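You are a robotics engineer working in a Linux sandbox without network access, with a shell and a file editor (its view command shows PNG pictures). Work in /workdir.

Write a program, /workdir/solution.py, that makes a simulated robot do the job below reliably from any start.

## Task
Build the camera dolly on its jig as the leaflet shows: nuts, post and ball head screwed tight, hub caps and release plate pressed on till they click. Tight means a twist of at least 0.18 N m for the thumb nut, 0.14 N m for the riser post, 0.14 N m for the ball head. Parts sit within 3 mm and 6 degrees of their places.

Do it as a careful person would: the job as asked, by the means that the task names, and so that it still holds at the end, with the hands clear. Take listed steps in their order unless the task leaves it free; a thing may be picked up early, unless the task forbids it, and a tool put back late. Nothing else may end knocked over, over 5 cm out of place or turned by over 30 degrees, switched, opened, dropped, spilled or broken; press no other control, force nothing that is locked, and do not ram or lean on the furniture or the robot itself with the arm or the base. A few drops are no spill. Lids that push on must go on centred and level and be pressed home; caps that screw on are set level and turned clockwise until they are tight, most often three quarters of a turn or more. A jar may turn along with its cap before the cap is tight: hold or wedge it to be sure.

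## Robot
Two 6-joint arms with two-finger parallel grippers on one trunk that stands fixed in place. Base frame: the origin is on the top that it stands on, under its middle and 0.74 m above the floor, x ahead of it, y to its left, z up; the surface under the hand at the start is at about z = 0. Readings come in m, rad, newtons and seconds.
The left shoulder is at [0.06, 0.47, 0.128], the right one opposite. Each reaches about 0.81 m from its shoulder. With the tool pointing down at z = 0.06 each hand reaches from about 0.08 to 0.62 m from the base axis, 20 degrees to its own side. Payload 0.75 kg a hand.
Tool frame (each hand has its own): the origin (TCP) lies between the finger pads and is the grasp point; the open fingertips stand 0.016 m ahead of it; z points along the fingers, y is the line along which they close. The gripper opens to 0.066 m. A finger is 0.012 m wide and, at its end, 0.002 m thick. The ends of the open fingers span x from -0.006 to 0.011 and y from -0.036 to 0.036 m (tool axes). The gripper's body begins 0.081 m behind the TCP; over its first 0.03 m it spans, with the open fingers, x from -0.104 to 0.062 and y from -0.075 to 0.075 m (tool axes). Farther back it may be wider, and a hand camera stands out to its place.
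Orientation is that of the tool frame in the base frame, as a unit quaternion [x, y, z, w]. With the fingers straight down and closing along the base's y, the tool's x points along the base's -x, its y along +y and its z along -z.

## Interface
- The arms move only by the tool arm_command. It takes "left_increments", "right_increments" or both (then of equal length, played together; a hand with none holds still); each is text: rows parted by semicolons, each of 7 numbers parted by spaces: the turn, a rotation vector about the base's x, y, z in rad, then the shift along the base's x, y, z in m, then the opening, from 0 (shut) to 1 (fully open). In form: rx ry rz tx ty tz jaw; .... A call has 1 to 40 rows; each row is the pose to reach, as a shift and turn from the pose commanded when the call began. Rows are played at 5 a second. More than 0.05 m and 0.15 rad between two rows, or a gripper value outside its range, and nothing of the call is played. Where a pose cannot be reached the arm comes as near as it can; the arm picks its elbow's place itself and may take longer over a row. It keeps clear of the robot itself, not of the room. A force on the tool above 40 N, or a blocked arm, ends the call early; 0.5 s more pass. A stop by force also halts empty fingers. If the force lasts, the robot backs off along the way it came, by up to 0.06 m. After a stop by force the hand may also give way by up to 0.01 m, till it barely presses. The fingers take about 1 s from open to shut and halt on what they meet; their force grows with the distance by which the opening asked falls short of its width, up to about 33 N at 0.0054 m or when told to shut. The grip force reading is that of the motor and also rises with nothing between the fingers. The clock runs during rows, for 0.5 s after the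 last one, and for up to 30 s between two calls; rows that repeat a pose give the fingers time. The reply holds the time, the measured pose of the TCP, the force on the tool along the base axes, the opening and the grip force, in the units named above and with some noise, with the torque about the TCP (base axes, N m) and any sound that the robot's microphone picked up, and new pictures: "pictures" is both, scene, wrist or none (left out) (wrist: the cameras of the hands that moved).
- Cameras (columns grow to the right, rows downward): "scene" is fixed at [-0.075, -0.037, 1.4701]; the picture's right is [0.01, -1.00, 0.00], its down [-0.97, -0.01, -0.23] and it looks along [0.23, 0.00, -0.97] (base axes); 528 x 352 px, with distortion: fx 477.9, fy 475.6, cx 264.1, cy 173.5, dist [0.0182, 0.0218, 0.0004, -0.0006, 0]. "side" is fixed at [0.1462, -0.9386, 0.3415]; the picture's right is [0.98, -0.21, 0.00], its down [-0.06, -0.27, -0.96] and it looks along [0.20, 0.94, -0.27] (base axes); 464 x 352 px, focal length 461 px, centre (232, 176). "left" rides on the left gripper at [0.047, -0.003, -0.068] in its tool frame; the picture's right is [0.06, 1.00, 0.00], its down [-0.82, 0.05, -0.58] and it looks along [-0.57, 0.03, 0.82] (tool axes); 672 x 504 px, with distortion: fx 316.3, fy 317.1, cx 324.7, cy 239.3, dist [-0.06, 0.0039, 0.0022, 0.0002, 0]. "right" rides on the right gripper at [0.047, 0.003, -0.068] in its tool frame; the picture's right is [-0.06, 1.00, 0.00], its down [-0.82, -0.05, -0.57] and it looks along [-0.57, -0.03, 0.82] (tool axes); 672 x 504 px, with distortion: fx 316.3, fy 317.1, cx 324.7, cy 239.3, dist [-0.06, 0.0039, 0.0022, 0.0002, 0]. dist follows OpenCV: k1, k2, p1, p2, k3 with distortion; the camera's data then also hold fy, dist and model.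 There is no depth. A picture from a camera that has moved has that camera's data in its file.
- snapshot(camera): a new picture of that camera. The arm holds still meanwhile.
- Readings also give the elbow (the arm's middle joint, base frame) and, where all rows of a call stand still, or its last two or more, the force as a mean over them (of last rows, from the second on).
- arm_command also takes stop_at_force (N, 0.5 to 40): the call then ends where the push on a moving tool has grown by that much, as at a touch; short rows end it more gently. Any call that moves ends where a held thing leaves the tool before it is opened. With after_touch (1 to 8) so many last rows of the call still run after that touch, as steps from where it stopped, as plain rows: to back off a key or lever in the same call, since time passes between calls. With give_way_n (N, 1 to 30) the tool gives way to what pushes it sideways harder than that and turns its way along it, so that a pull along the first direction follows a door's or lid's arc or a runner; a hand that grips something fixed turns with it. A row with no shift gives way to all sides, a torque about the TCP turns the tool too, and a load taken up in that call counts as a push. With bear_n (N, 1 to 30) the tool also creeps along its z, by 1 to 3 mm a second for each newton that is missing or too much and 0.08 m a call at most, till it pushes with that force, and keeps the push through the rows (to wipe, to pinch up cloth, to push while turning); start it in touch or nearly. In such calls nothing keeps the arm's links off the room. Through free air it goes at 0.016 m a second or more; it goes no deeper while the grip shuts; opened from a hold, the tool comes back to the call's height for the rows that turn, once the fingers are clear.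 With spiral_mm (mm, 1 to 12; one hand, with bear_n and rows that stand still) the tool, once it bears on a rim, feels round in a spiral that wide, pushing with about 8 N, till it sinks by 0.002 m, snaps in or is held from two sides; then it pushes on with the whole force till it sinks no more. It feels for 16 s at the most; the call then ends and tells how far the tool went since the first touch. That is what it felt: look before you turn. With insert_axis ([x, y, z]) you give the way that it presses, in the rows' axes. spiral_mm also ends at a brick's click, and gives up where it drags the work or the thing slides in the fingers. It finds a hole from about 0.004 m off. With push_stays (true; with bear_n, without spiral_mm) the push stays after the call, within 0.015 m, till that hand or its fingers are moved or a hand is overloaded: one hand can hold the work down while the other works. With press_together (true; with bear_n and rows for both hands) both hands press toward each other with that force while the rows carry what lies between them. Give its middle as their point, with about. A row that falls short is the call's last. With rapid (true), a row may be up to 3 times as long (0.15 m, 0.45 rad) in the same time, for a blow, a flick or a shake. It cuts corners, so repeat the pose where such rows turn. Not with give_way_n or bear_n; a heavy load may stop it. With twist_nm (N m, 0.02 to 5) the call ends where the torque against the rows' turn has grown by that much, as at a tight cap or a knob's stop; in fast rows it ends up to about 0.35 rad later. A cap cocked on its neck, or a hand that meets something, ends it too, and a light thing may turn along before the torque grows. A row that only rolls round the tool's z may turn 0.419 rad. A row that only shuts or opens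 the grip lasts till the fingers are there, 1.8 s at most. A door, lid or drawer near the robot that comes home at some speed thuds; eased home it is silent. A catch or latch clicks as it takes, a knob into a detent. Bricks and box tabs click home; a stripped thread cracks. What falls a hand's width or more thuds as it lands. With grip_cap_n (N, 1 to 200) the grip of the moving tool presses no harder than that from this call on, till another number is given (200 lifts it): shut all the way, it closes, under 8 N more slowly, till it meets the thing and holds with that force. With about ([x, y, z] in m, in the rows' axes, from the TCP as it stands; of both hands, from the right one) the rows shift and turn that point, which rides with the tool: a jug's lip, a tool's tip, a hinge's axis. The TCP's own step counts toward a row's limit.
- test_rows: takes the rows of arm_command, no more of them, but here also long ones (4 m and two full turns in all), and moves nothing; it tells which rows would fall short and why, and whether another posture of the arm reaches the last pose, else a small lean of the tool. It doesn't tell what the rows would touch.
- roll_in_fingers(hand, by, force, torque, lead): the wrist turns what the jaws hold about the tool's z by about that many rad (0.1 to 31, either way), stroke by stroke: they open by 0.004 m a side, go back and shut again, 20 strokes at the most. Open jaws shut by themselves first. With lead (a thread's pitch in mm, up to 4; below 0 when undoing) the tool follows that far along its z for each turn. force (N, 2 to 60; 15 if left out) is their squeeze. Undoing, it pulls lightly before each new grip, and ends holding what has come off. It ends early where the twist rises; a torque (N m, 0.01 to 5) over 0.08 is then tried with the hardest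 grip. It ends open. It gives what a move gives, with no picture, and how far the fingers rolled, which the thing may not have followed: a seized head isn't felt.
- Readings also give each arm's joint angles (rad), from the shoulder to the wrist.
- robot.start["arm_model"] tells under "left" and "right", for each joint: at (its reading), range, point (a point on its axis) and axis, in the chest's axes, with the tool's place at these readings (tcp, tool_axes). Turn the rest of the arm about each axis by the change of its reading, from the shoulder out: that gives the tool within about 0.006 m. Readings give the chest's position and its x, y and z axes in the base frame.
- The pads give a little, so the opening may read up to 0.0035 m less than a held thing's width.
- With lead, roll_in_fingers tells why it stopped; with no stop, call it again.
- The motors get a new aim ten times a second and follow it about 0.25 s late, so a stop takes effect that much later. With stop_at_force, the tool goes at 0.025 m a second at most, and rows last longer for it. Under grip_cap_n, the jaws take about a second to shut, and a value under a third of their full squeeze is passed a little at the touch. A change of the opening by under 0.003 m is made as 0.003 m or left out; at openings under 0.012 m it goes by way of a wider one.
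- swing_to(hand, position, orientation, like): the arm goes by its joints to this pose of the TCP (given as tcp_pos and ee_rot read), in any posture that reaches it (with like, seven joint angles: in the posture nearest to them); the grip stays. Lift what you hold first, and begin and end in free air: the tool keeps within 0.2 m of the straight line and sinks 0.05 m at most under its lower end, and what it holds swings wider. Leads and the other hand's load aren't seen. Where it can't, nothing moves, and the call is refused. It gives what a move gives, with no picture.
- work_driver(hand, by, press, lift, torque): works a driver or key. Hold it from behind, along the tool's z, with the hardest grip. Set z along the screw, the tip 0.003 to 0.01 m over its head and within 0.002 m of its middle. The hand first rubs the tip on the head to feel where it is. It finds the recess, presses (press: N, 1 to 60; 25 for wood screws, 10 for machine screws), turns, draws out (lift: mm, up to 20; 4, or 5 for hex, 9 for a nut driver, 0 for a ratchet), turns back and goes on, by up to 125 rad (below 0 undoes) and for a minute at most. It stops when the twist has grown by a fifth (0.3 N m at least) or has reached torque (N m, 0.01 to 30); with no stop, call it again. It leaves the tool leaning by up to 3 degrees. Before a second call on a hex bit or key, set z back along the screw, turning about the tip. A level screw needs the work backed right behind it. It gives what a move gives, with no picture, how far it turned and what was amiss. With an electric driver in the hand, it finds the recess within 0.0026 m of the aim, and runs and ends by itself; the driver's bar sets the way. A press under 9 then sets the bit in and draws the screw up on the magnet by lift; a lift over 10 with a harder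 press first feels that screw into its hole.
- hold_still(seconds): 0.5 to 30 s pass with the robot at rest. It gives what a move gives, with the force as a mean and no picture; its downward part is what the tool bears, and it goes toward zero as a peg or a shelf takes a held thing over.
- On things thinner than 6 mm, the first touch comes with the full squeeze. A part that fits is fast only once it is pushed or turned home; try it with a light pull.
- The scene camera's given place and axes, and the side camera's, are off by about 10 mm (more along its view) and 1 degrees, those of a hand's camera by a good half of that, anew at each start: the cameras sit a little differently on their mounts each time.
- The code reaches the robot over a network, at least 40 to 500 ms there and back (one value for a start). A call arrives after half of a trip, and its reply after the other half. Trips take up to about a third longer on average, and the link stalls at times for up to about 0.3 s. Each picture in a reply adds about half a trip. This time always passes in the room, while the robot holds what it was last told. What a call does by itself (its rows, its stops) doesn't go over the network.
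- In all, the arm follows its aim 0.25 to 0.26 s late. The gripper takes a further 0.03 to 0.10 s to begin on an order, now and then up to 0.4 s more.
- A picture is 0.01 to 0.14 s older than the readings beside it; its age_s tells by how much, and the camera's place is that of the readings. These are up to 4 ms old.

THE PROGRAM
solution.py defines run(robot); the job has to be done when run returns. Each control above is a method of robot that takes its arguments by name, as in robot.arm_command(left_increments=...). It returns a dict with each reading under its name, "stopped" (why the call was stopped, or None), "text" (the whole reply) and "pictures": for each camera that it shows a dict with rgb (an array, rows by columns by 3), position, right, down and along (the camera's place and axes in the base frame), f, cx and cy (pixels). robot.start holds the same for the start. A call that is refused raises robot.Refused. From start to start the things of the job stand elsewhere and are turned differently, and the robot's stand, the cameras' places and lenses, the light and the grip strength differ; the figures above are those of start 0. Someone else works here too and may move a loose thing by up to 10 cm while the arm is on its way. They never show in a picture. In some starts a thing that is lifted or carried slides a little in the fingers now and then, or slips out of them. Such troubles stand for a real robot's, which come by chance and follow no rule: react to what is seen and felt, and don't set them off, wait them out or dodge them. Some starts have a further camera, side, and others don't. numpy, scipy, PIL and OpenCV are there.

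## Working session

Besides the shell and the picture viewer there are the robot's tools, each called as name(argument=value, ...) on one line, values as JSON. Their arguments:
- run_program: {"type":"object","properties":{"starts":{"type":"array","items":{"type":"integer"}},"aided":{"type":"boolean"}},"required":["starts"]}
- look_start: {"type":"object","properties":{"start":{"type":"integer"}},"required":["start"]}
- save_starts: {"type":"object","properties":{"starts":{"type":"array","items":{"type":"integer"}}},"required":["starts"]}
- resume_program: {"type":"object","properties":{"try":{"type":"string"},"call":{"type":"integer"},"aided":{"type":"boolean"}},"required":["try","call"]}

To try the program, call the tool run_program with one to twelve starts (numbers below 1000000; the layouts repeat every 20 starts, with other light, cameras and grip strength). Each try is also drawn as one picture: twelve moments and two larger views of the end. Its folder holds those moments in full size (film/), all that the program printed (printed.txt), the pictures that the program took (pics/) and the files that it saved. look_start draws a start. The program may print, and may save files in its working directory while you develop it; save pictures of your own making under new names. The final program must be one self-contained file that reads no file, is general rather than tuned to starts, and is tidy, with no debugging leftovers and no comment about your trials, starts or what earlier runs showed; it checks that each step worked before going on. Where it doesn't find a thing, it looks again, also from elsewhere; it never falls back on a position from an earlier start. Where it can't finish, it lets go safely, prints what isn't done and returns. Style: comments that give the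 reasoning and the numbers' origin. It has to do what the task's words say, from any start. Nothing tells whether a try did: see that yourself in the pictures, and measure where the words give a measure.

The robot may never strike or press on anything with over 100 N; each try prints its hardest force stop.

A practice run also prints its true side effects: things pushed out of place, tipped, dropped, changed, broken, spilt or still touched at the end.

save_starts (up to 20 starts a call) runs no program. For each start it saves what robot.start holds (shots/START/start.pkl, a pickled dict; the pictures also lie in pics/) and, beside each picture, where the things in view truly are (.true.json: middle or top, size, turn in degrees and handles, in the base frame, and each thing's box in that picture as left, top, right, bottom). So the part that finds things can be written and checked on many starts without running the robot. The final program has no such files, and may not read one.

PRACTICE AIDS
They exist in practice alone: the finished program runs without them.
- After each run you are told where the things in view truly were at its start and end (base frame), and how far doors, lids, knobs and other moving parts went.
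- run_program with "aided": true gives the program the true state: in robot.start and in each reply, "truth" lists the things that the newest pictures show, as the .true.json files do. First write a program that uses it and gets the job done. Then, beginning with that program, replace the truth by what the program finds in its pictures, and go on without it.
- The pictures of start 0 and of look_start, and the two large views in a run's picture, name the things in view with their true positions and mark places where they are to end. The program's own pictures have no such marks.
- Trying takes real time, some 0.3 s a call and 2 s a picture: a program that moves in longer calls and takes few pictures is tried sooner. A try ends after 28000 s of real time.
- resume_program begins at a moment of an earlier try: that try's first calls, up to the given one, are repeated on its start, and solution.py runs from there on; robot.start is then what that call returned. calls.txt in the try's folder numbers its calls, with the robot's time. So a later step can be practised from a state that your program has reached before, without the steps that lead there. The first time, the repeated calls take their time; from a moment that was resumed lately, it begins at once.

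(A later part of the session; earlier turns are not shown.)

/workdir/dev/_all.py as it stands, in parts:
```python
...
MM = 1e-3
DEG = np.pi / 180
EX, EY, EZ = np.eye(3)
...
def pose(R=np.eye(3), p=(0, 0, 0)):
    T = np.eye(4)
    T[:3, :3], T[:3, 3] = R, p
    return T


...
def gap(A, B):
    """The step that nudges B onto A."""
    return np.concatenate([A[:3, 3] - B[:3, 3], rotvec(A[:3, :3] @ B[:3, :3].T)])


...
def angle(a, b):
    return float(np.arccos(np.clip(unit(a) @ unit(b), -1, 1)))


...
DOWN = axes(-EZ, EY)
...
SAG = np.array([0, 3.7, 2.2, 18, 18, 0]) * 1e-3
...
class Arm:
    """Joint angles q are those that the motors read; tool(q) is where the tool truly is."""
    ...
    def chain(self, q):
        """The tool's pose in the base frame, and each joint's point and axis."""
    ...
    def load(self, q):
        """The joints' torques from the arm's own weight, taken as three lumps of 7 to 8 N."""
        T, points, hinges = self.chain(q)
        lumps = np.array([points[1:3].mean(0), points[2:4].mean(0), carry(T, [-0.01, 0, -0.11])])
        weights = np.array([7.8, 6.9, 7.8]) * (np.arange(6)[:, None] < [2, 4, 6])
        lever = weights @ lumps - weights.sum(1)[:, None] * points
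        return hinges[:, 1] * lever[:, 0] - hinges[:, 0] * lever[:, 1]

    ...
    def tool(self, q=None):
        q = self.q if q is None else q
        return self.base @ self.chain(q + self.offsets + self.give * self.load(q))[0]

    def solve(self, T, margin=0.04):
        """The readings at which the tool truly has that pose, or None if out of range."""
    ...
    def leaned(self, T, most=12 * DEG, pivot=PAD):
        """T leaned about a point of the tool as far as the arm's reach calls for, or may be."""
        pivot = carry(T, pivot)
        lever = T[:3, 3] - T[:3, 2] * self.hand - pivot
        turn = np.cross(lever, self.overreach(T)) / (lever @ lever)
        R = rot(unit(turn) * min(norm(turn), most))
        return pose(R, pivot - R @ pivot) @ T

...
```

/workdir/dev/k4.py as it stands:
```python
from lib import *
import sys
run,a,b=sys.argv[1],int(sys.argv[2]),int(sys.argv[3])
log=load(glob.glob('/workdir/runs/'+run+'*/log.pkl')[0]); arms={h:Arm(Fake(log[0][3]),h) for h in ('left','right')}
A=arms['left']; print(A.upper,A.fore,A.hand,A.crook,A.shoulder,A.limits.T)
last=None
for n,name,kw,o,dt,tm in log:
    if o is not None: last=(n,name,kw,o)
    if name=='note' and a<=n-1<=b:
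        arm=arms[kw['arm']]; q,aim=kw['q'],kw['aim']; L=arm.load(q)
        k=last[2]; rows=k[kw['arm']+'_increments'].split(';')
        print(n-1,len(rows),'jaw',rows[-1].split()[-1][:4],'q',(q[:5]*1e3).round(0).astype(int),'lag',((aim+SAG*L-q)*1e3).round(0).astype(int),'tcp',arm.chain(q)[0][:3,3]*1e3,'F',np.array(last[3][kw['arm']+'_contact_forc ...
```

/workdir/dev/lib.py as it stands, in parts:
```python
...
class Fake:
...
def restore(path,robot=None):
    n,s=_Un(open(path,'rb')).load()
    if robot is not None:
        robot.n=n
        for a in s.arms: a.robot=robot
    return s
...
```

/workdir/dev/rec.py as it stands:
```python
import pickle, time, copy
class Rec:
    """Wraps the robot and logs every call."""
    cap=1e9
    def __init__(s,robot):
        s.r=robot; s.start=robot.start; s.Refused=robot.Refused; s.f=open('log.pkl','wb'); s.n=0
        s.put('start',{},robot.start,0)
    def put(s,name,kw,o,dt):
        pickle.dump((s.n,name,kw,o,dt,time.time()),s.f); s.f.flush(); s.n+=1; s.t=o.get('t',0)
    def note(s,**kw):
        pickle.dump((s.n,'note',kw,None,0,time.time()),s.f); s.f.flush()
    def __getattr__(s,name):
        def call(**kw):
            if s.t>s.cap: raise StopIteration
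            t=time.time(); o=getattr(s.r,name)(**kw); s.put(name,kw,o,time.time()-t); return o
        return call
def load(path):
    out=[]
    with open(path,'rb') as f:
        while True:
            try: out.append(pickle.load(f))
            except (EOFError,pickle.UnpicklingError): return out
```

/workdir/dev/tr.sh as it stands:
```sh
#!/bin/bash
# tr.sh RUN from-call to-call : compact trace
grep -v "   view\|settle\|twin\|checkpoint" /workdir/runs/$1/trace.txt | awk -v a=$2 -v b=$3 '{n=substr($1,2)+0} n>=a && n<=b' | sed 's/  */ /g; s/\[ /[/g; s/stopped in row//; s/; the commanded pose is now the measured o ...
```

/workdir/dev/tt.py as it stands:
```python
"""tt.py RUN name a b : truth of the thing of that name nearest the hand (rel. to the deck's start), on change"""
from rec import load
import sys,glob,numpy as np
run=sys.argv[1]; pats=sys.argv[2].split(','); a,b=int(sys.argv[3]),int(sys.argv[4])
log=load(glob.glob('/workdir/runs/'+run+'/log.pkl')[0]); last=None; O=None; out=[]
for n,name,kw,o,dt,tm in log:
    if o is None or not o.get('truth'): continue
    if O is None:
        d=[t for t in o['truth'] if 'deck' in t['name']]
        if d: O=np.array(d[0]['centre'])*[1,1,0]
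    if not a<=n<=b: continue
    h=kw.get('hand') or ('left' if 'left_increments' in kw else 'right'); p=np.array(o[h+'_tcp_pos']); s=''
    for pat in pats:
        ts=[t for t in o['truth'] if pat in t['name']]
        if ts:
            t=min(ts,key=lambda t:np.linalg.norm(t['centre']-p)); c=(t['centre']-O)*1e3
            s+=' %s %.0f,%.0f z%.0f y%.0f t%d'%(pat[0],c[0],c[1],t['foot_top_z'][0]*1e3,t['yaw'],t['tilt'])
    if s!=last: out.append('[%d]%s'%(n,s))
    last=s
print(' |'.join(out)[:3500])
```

```bash
cd /workdir; dev/tr.sh 016_start18 22 62 130 | grep -v "deck\|track"; cd dev; python k4.py 016_start18 35 44 | cut -c1-170; python tt.py 016_start18 nut 34 125; ../dev/tr.sh 016_start10 92 112 130 | grep -v tighten
```

```text
[22 111] grip [-1.4 0.25 -0.4 4.16 1.62 5.93]
[23 113] pushed [0.5 -0.98 23.68] [1.1 23.68 7.62] [1.5 1.6 1.6]
[24 115] pushed [0.95 -1.34 2.81] [1.64 2.81 10.24] [3.3 2.7 15.3]
[25 119] stirred [0.85 0.36 0.38] [0.92 0.38 4.99] [-5.6 -5.1 -2.5]
[27 123] inspect axle [0.32 -0.17 0.51] False
[27 123] plan thumb nut 0 3.1 right pick 0.0 slack 5.0 tilt 0 [-12.09 -357.12 18.0] None
[30 131] grabbed w 26.6 of 28.0 [0.08 0.05 0.5 -1.47 1.77 6.3] [-1.6 -0.4 -0.6]
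[32 138] grip [-0.41 0.31 1.3 7.52 17.74 2.4]
[33 140] pushed [1.04 0.42 21.12] [1.12 21.12 66.71] [7.0 7.0 2.6]
[34 144] stirred [1.16 0.71 19.03] [1.36 19.03 48.61] [2.8 3.2 2.7]
[35 148] stirred [0.71 0.47 14.96] [0.85 14.96 47.64] [1.4 1.9 1.6]
[37 150] grip [-0.45 0.35 1.33 10.58 18.63 3.35]
[38 152] pushed [0.96 1.43 22.04] [1.72 22.04 67.79] [5.9 6.8 2.7]
[39 156] stirred [0.37 -0.14 18.77] [0.39 18.77 46.1] [-5.9 -7.3 -0.9]
[40 160] stirred [0.81 -0.5 16.76] [0.95 16.76 45.51] [-10.1 -11.4 -3.0]
[41 161] grip [-0.49 0.36 1.37 11.59 17.42 6.56]
[42 163] pushed [0.15 1.8 18.09] [1.8 18.09 59.7] [7.0 8.5 2.6]
[43 167] stirred [1.47 -0.5 16.25] [1.55 16.25 49.63] [-8.9 -10.7 -2.9]
[44 171] stirred [1.99 -0.02 13.27] [1.99 13.27 50.17] [1.4 0.6 1.7]
[44 171] TROUBLE the thumb nut does not go on
[46 177] grip [-0.61 0.26 1.4 5.96 13.98 12.99]
[47 180] down [1.0 -0.5 -0.66 -1.67 -2.15 -1.73] [0.1 1.3 5.8]
[49 184] plan thumb nut 0 3.0 right pick 0.0 slack 5.0 tilt 0 [-109.1 -116.26 18.0] None
[52 190] grabbed w 26.2 of 28.0 [0.28 0.12 0.33 0.76 -2.68 3.14] [-0.5 0.2 -0.1]
[54 195] grip [-0.33 0.22 1.25 4.11 20.77 0.3]
[55 197] pushed [1.21 0.62 17.18] [1.36 17.18 63.31] [7.1 9.0 2.3]
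[56 201] stirred [0.06 -0.18 14.45] [0.19 14.45 45.85] [-0.9 -1.2 0.0]
[57 205] stirred [-0.54 0.43 12.27] [0.69 12.27 46.64] [-7.0 -8.6 -2.5]
[59 207] grip [-0.4 0.23 1.09 5.34 24.66 10.17]
[60 209] pushed [0.88 0.38 19.68] [0.96 19.68 63.6] [3.5 5.4 1.1]
[61 213] stirred [0.83 -0.62 17.07] [1.04 17.07 44.63] [-6.8 -7.8 -2.3]
[62 217] stirred [0.74 0.35 14.09] [0.82 14.09 45.66] [-8.7 -11.0 -3.1]
0.30590169989720556 0.29999841666248844 0.19971564785965068 0.19605652145819555 [0.06 0.47 0.13] [[-3.05 -1.82  0.03 -3.05 -1.83 -3.05]
 [ 3.05  1.22  3.11  3.05  2.20  3.05]]
35 16 jaw 0.00 q [ 877  906  572   -7 1616] lag [ 1 22 -8  1  8 -6] tcp [432.60 -24.22  94.11] F [1 2 2]
36 2 jaw 0.00 q [ 876  851  664   -5 1543] lag [  0 -22  10  -2  -4   0] tcp [432.49 -24.12  98.48] F [10 12  0]
37 3 jaw 0.00 q [ 876  820  705   -5 1518] lag [  2 -21   7  -3  -2   1] tcp [431.40 -25.51 103.90] F [11 11  1]
38 5 jaw 0.00 q [ 876  885  590   -3 1601] lag [ -2  -1  19   2 -11   0] tcp [432.66 -23.55 101.11] F [6 7 3]
39 16 jaw 0.00 q [ 876  911  550   -5 1637] lag [-1 24 -9  2  5 -2] tcp [432.37 -24.72  97.91] F [-6 -7 -1]
40 16 jaw 0.00 q [ 874  910  558   -2 1629] lag [ 3 22 -1 -1 -2 -4] tcp [432.87 -25.12  95.89] F [-10 -11  -3]
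41 4 jaw 0.00 q [ 875  823  696   -3 1527] lag [  4 -24  16  -2 -11   6] tcp [431.69 -26.06 104.78] F [10 11  2]
42 6 jaw 0.00 q [ 877  895  583   -3 1607] lag [  1 -11  25  -1 -15  -3] tcp [431.89 -23.38  97.30] F [7 8 3]
43 16 jaw 0.00 q [ 873  906  569   -3 1621] lag [ 2 26 -8  0  6 -1] tcp [433.38 -25.48  95.49] F [ -9 -11  -3]
44 16 jaw 0.00 q [ 873  908  574   -3 1613] lag [ 4 22 -4 -1  6 -4] tcp [433.88 -25.01  92.51] F [1 1 2]
[34] n 68,1 z77 y-169 t3 |[35] n 67,1 z72 y-169 t3 |[36] n 68,2 z76 y-168 t5 |[37] n 67,0 z81 y-169 t6 |[38] n 68,2 z79 y-168 t4 |[39] n 67,0 z77 y-168 t3 |[40] n 68,0 z74 y-168 t3 |[41] n 67,0 z82 y-168 t6 |[42] n 67,2 z75 y-168 t3 |[43] n 68,0 z74 y-168 t3 |[44] n 69,0 z71 y-168 t3 |[45] n 69,1 z71 y-168 t3 |[46] n -108,-115 z56 y146 t0 |[47] n -109,-116 z11 y147 t1 |[48] n -109,-116 z11 y148 t0 |[53] n -109,-116 z39 y148 t0 |[54] n 67,0 z83 y-167 t6 |[55] n 68,1 z74 y-167 t4 |[56] n 67,0 z72 y-167 t3 |[57] n 66,1 z70 y-167 t3 |[58] n 66,0 z76 y-167 t5 |[59] n 66,1 z82 y-167 t5 |[60] n 67,1 z77 y-166 t4 |[61] n 67,0 z74 y-166 t3 |[62] n 67,1 z71 y-166 t3 |[63] n 67,1 z76 y-166 t5 |[64] n 66,0 z81 y-166 t5 |[65] n 67,1 z78 y-166 t4 |[66] n 68,-1 z75 y-166 t3 |[67] n 68,0 z72 y-166 t3 |[68] n 68,1 z75 y-166 t3 |[69] n -108,-115 z54 y148 t0 |[70] n -110,-115 z11 y150 t1 |[71] n -110,-115 z11 y150 t0 |[76] n -109,-115 z38 y150 t0 |[77] n 67,0 z83 y-162 t6 |[78] n 68,1 z79 y-162 t4 |[79] n 68,0 z77 y-163 t3 |[80] n 67,1 z74 y-163 t3 |[81] n 67,2 z76 y-163 t5 |[82] n 66,1 z82 y-163 t5 |[83] n 67,1 z74 y-162 t4 |[84] n 67,0 z73 y-162 t3 |[85] n 68,1 z70 y-162 t3 |[86] n 68,1 z77 y-162 t5 |[87] n 66,0 z82 y-163 t6 |[88] n 67,1 z79 y-163 t4 |[89] n 67,0 z77 y-163 t3 |[90] n 67,0 z74 y-163 t3 |[92] n -110,-114 z55 y152 t0 |[93] n -109,-115 z11 y152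 t1 |[94] n -109,-115 z11 y152 t0 |[99] n -109,-114 z39 y152 t0 |[100] n 66,1 z83 y-160 t6 |[101] n 67,1 z75 y-161 t4 |[102] n 67,-1 z72 y-161 t3 |[103] n 67,-1 z70 y-161 t3 |[104] n 67,-1 z77 y-161 t5 |[105] n 66,-1 z83 y-161 t6 |[106] n 67,0 z78 y-161 t4 |[107] n 68,-1 z75 y-161 t3 |[108] n 68,-1 z72 y-161 t3 |[109] n 68,0 z76 y-161 t5 |[110] n 66,0 z81 y-162 t6 |[111] n 68,0 z72 y-161 t4 |[112] n 67,0 z70 y-161 t3 |[113] n 67,0 z67 y-161 t3 |[114] n 68,0 z67 y-161 t3 |[115] n 67,0 z64 y-165 t0 |[121] n 68,1 z64 y31 t0
[97 247] regrip friction 0.53 [-18.38 -11.19 5.18 -31.62 29.67 -73.46] [-6.7 -12.5 7.0] bend 1.15
[98 249] w 17.3 [-17.94 -11.84 6.98] [1.4 -2.5 0.3] -0.01
[103 254] regrip friction 0.53 [-0.12 2.85 -1.14 8.43 47.5 -52.45] [-1.7 2.9 0.4] bend 1.14
[104 256] w 27.0 [0.37 2.97 -1.14] [0.7 -2.1 -0.4] -0.08
[105 257] stop  3 (left hand): the torque grew by the amount asked
[106 258] stroke -2.85 to -2.69 twist 0.05 out 0.0 True [2.3 -3.4 0.0] w 25.9
[109 261] regrip friction -0.0 [-0.27 -0.36 -0.13 -1.1 1.36 -1.28] [3.7 -7.4 0.3] bend 1.15
[110 263] w 25.9 [0.54 -0.32 -0.01] [0.5 1.0 -0.2] 0.05
```

```bash
cd /workdir/dev; cat > c4.py <<'E'
from lib import *
log=load('/workdir/runs/016_start18/log.pkl')
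for n,name,kw,o,dt,tm in log:
    if o is not None and n in (33,38): print(n,kw['right_increments'].replace(';','\n'),'\n',o['text'][o['text'].find('right joints'):][:600], o['stopped'])
s=restore('/workdir/runs/016_start18/c01.ck'); a=s.arms[1]
print(a.calibration[:12]*1e3)
for z in (81,74,66,64,61):
  for lean in (2.5,4.5,12):
    T=pose(DOWN,[0.068,0,z*MM+0.020]); T=a.leaned(T,lean*DEG,np.array([0,0,0.02])); q=a.solve(T)
    print(z,lean,'%.1f'%(angle(T[:3,2],-EZ)/DEG),None if q is None else (q*1e3).round(), None if q is None else gap(a.tool(q),T)*1e3)
E
python c4.py
```

```text
33 -0.006649 0.015690 -0.003018 0.001265 -0.001909 -0.002147 0.000000
-0.017728 0.034420 -0.004665 0.001642 -0.001456 -0.005672 0.000000
-0.028791 0.053165 -0.006381 0.002006 -0.001008 -0.009196 0.000000
-0.001976 0.030772 -0.005736 0.001864 -0.001192 0.007801 0.000000
-0.002015 0.030742 -0.005509 0.001961 -0.001088 0.004965 0.000000
-0.002048 0.030718 -0.005287 0.002056 -0.000982 0.002130 0.000000 
 right joints allow a turn about the tool's z of: [4.014, -2.094]
chest position: [-0.0002, -0.0, 0.1278]
chest axes: [[1.0, 0.0, 0.0], [0.0, 1.0, 0.0], [0.0, 0.0, 1.0]] None
38 -0.045071 0.043074 0.007933 0.001546 0.000904 -0.024478 0.000000
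-0.066747 0.061929 0.010552 0.002086 0.000978 -0.029100 0.000000
-0.040093 0.039297 0.010845 0.001966 0.000802 -0.012078 0.000000
-0.040138 0.039258 0.011055 0.002072 0.000900 -0.014914 0.000000
-0.040176 0.039227 0.011260 0.002177 0.000999 -0.017749 0.000000 
 right joints allow a turn about the tool's z of: [4.014, -2.094]
chest position: [-0.0002, -0.0, 0.1278]
chest axes: [[1.0, 0.0, 0.0], [0.0, 1.0, 0.0], [0.0, 0.0, 1.0]] None
[ -0.08   3.14  -2.51  23.70  -2.60 -20.72   0.00   0.05  -0.42  -1.90  -1.87  -0.01]
81 2.5 2.5 [ 881.00  923.00  516.00  -24.00 1664.00  892.00] [-0.00 -0.00 -0.00 -0.00  0.00  0.00]
81 4.5 4.5 [ 881.00  855.00  646.00  -24.00 1567.00  892.00] [-0.00 -0.00 -0.00 -0.00  0.00  0.00]
81 12 5.6 [ 881.00  825.00  703.00  -24.00 1520.00  892.00] [-0.00 -0.00 -0.00 -0.00  0.00  0.00]
74 2.5 2.5 [ 881.00  915.00  555.00  -24.00 1633.00  892.00] [-0.00 -0.00 -0.00 -0.00  0.00  0.00]
74 4.5 4.5 [ 881.00  852.00  675.00  -24.00 1541.00  892.00] [-0.00 -0.00 -0.00 -0.00  0.00  0.00]
74 12 5.0 [ 881.00  838.00  703.00  -24.00 1518.00  892.00] [-0.00 -0.00 -0.00 -0.00  0.00  0.00]
66 2.5 2.5 [ 880.00  908.00  594.00  -24.00 1601.00  892.00] [-0.00 -0.00 -0.00 -0.00  0.00  0.00]
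66 4.5 4.4 [ 881.00  852.00  702.00  -24.00 1515.00  892.00] [-0.00 -0.00 -0.00 -0.00  0.00  0.00]
66 12 4.4 [ 881.00  852.00  702.00  -24.00 1515.00  892.00] [-0.00 -0.00 -0.00 -0.00  0.00  0.00]
64 2.5 2.5 [ 880.00  907.00  602.00  -24.00 1593.00  892.00] [-0.00 -0.00 -0.00 -0.00  0.00  0.00]
64 4.5 4.3 [ 880.00  856.00  702.00  -24.00 1514.00  892.00] [-0.00 -0.00 -0.00 -0.00  0.00  0.00]
64 12 4.3 [ 880.00  856.00  702.00  -24.00 1514.00  892.00] [-0.00 -0.00 -0.00 -0.00  0.00  0.00]
61 2.5 2.5 [ 880.00  906.00  615.00  -24.00 1582.00  892.00] [-0.00 -0.00 -0.00 -0.00  0.00  0.00]
61 4.5 4.1 [ 880.00  861.00  702.00  -24.00 1512.00  892.00] [-0.00 -0.00 -0.00 -0.00  0.00  0.00]
61 12 4.1 [ 880.00  861.00  702.00  -24.00 1512.00  892.00] [-0.00 -0.00 -0.00 -0.00  0.00  0.00]
```

```bash
cd /workdir/dev; python tt.py 016_start18 nut,deck 114 182; echo; python tt.py 016_start14 nut,deck 46 66;  echo; python tt.py 016_start17 head,deck 72 135; ../dev/tr.sh 016_start17 105 150 130 | grep -v "tighten\|regrip\| w "
```

```text
[114] n 68,0 z67 y-161 t3 d -1,0 z33 y-90 t0 |[115] n 67,0 z64 y-165 t0 d -1,0 z33 y-90 t0 |[121] n 68,1 z64 y31 t0 d 0,0 z33 y-89 t0 |[125] n 68,1 z64 y31 t0 d 0,0 z33 y-90 t0 |[126] n 68,-1 z63 y63 t0 d 0,0 z33 y-91 t0 |[127] n 68,-1 z63 y62 t0 d 0,0 z33 y-91 t0 |[130] n 67,-1 z64 y63 t0 d 0,0 z33 y-90 t0 |[131] n 68,-1 z62 y91 t0 d 0,0 z33 y-91 t0 |[132] n 68,-1 z62 y92 t0 d 0,0 z33 y-91 t0 |[135] n 67,0 z62 y92 t0 d -1,1 z33 y-90 t0 |[136] n 68,1 z64 y123 t1 d 0,1 z33 y-90 t1 |[137] n 68,1 z61 y122 t0 d 0,0 z33 y-90 t0 |[140] n 68,1 z61 y123 t0 d 0,0 z33 y-89 t0 |[141] n 67,0 z60 y152 t0 d -1,0 z33 y-90 t0 |[145] n 67,1 z60 y152 t0 d -1,0 z33 y-90 t0 |[146] n 67,0 z61 y-179 t1 d -1,0 z33 y-90 t1 |[147] n 67,0 z59 y-178 t0 d -1,0 z33 y-90 t0 |[150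] n 68,0 z58 y-148 t0 d 0,0 z33 y-90 t0 |[151] n 68,0 z58 y-149 t0 d 0,0 z33 y-90 t0 |[154] n 68,1 z58 y-148 t0 d 0,0 z33 y-90 t0 |[155] n 68,-1 z58 y176 t1 d 0,0 z33 y-91 t1 |[156] n 68,-1 z58 y176 t0 d 0,0 z33 y-91 t0 |[161] n 68,0 z58 y177 t0 d 0,1 z33 y-90 t0 |[162] n 68,-1 z58 y176 t0 d 0,0 z33 y-91 t0 |[164] n 68,-1 z58 y175 t0 d 0,0 z33 y-91 t0 |[168] n 68,-1 z58 y175 t0 |[170] n 68,-1 z58 y175 t0 d 0,0 z33 y-91 t0 |[181] n 35,330 z11 y77 t0

[46] n -7,366 z11 y158 t0 |[47] n -6,366 z39 y158 t0 |[48] n -69,0 z83 y-102 t0 d 0,0 z33 y-90 t0 |[49] n -68,-2 z67 y-102 t7 d 0,0 z33 y-90 t0 |[50] n -68,-2 z66 y-103 t8 d 0,0 z33 y-90 t0 |[51] n -68,-2 z66 y-104 t8 d 0,0 z33 y-90 t0 |[52] n -68,-1 z62 y-55 t8 d 0,0 z33 y-89 t0 |[53] n -68,-1 z64 y-56 t0 d 0,0 z33 y-89 t0 |[56] n -68,-1 z63 y-27 t0 d 0,0 z33 y-89 t0 |[61] n -68,-1 z62 y3 t0 d 0,0 z33 y-89 t0 |[62] n -68,-1 z62 y2 t0 d 0,0 z33 y-89 t0 |[66] n -68,0 z61 y33 t0 d 0,0 z33 y-90 t0

[72] h -41,-114 z37 y-135 t1 d 0,0 z33 y-91 t0 |[73] h 0,0 z99 y17 t1 d 0,0 z33 y-91 t0 |[74] h 0,0 z86 y16 t0 d 0,0 z33 y-91 t0 |[76] h 0,1 z85 y102 t1 d 0,0 z33 y-91 t0 |[77] h 0,0 z85 y67 t0 d 0,0 z33 y-91 t0 |[82] h 0,1 z85 y67 t1 d 0,0 z33 y-91 t0 |[83] h 0,0 z85 y67 t0 d 0,0 z33 y-91 t0 |[87] h 0,0 z83 y157 t0 d 0,0 z33 y-91 t0 |[92] h 0,1 z83 y157 t1 d 0,0 z33 y-91 t1 |[93] h 0,1 z82 y-113 t1 d 0,0 z33 y-91 t1 |[94] h 0,0 z82 y-113 t0 d 0,0 z33 y-91 t0 |[98] h 0,1 z82 y-113 t1 d 0,0 z33 y-91 t1 |[99] h 0,0 z82 y-113 t0 d 0,0 z33 y-91 t0 |[100] h 0,1 z82 y-113 t0 d 0,0 z33 y-91 t0 |[101] h 0,0 z82 y-113 t0 d 0,0 z33 y-91 t0 |[102] h 0,1 z82 y-113 t1 d 0,0 z33 y-91 t1 |[103] h 0,0 z82 y-113 t0 d 0,0 z33 y-91 t0 |[109] h 0,1 z81 y68 t1 d 0,0 z33 y-91 t1 |[110] h 0,0 z81 y68 t0 d 0,0 z33 y-91 t0 |[114] h 0,1 z81 y68 t0 d 0,0 z33 y-91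 t0 |[115] h 0,0 z81 y68 t0 d 0,0 z33 y-91 t0 |[116] h 0,1 z81 y68 t0 d 0,0 z33 y-91 t0 |[117] h 1,1 z81 y37 t1 d 1,0 z33 y-90 t1 |[118] h 1,1 z81 y37 t1 d 0,0 z33 y-90 t1 |[119] h 0,0 z81 y37 t0 d 0,0 z33 y-90 t0 |[125] h 0,0 z81 y36 t0 d 0,0 z33 y-91 t0 |[126] h 0,0 z81 y35 t0 d 0,0 z33 y-91 t0 |[127] h 0,0 z81 y34 t0 d 0,0 z33 y-91 t0 |[129] h 0,0 z81 y33 t0 d 0,0 z33 y-91 t0 |[131] h 0,0 z81 y32 t0 d 0,0 z33 y-91 t0 |[132] h 0,0 z81 y31 t0 d 0,0 z33 y-91 t0 |[134] h 0,0 z81 y30 t0 d 0,0 z33 y-91 t0
[105 340] track ball head 0.71 0.71 [0.04 -0.78 0.02 -14.75 -27.37 6.73] tilt 1.0
[117 365] stop  6 (right hand): the torque grew by the amount asked
[136 386] deck 0.58 156 [-0.53 0.34 0.0 -0.01 -0.21 -21.59]
[136 386] track riser post 0.0 0.27 [0.01 0.93 0.74 13.94 -0.28 19.03] tilt 1.3
[136 386] track ball head 0.72 0.72 [-2.38 -2.88 1.04 -57.13 39.62 9.43] tilt 4.8
[136 386] inspect ball head [3.4 1.96 3.96] False
[138 393] deck 0.55 789 [-0.3 0.31 -0.02 -0.18 -0.12 -22.9]
[138 393] track riser post 0.44 0.58 [-2.1 2.37 0.05 -13.13 18.01 -22.97] tilt 2.3
[138 393] track ball head 0.69 0.69 [0.41 0.77 -0.48 21.23 -18.94 1.13] tilt 3.2
[138 393] inspect ball head [4.62 1.43 1.26] False
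[138 393] TROUBLE the ball head is not home
[138 393] plan ball head 0 -2.4 right pick 0.1 slack 5.0 tilt 3 [-0.51 -0.59 110.27] None
[139 398] track ball head 0.7 0.7 [0.74 1.0 -0.28 15.72 -27.66 -9.73] tilt 1.4
[143 410] track ball head 0.71 0.71 [-1.11 -0.89 -0.25 -12.85 18.99 6.93] tilt 3.5
[143 410] grip [0.51 0.1 0.33 -7.72 -21.66 -6.7]
[143 410] deck first 0.18 other 0.31
[143 410] deck 0.18 62 [-0.55 1.03 0.0 -0.02 -0.01 -21.49]
[143 410] track riser post 0.22 0.38 [-3.42 -0.79 0.62 -6.49 18.9 50.21] tilt 3.5
[144 413] pushed [1.25 0.09 9.03] [1.26 9.03 8.87] [-1.8 -5.8 10.3]
[145 417] stirred [2.28 -0.31 9.13] [2.3 9.13 13.63] [4.8 7.3 4.8]
[146 420] stirred [1.72 -1.17 9.15] [2.08 9.15 14.11] [4.9 8.5 4.4]
[148 423] track ball head 0.68 0.68 [1.13 0.65 -0.15 12.87 -24.19 -0.78] tilt 1.2
[148 423] grip [0.18 0.14 0.43 -1.54 5.04 -6.01]
[148 423] deck first 0.21 other 0.31
[148 423] deck 0.21 58 [-0.31 0.88 0.0 -0.02 -0.0 -20.78]
[148 423] track riser post 0.13 0.4 [-1.04 -0.94 0.54 -6.44 19.12 54.51] tilt 3.5
[149 426] pushed [0.27 0.41 9.41] [0.49 9.41 3.46] [1.2 1.2 16.6]
[150 430] stirred [0.76 -0.69 9.28] [1.02 9.28 12.21] [2.3 2.8 0.2]
```

```bash
cd /workdir/dev; cat > c5.py <<'E'
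from lib import *
X=[];Y=[];L=[]
for run in ('016_start0','016_start10','016_start14','016_start15','016_start3'):
    log=load('/workdir/runs/%s/log.pkl'%run); arms={h:Arm(Fake(log[0][3]),h) for h in ('left','right')}
    for n,name,kw,o,dt,tm in log:
        if o is not None: last=o
        if name=='note' and not last['stopped']:
            arm=arms[kw['arm']]; q,aim=kw['q'],kw['aim']; T,P,Hs=arm.chain(q)
            J=np.r_[np.cross(Hs,T[:3,3]-P).T,Hs.T]
            W=-np.r_[last[kw['arm']+'_contact_force'],last[kw['arm']+'_moment']]
            X.append(J.T@W); Y.append(aim-q); L.append(arm.load(q))
X,Y,L=map(np.array,(X,Y,L))
for j in range(6):
    A=np.c_[X[:,j],L[:,j],np.ones(len(X))]; k=np.linalg.lstsq(A,Y[:,j],rcond=None)[0]
    print(j,k*1e3,'res',np.std(Y[:,j]-A@k)*1e3,'tau range',X[:,j].min().round(1),X[:,j].max().round(1),'inverse', 1e3/np.polyfit(Y[:,j]+SAG[j]*L[:,j],X[:,j],1)[0])
E
python c5.py
```

```text
0 [6.26 0.00 0.24] res 3.7254891366875116 tau range -6.3 4.2 inverse 9.548902257585883
1 [ 4.14 -2.11 -6.31] res 13.268309111403893 tau range -3.4 11.8 inverse 23.2934629626589
2 [ 3.09 -0.92 -3.68] res 6.2613611937880265 tau range -10.3 7.8 inverse 5.410934221825945
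3 [  7.61 -11.54   0.19] res 3.879813804585512 tau range -2.1 1.9 inverse 22.36787151439379
4 [  2.06 -11.95  -0.68] res 5.973153877982763 tau range -6.9 3.3 inverse 11.795720914192213
5 [ 77.10 -28.83   1.29] res 6.961495805508771 tau range -0.3 0.5 inverse 211.53466989686282
```

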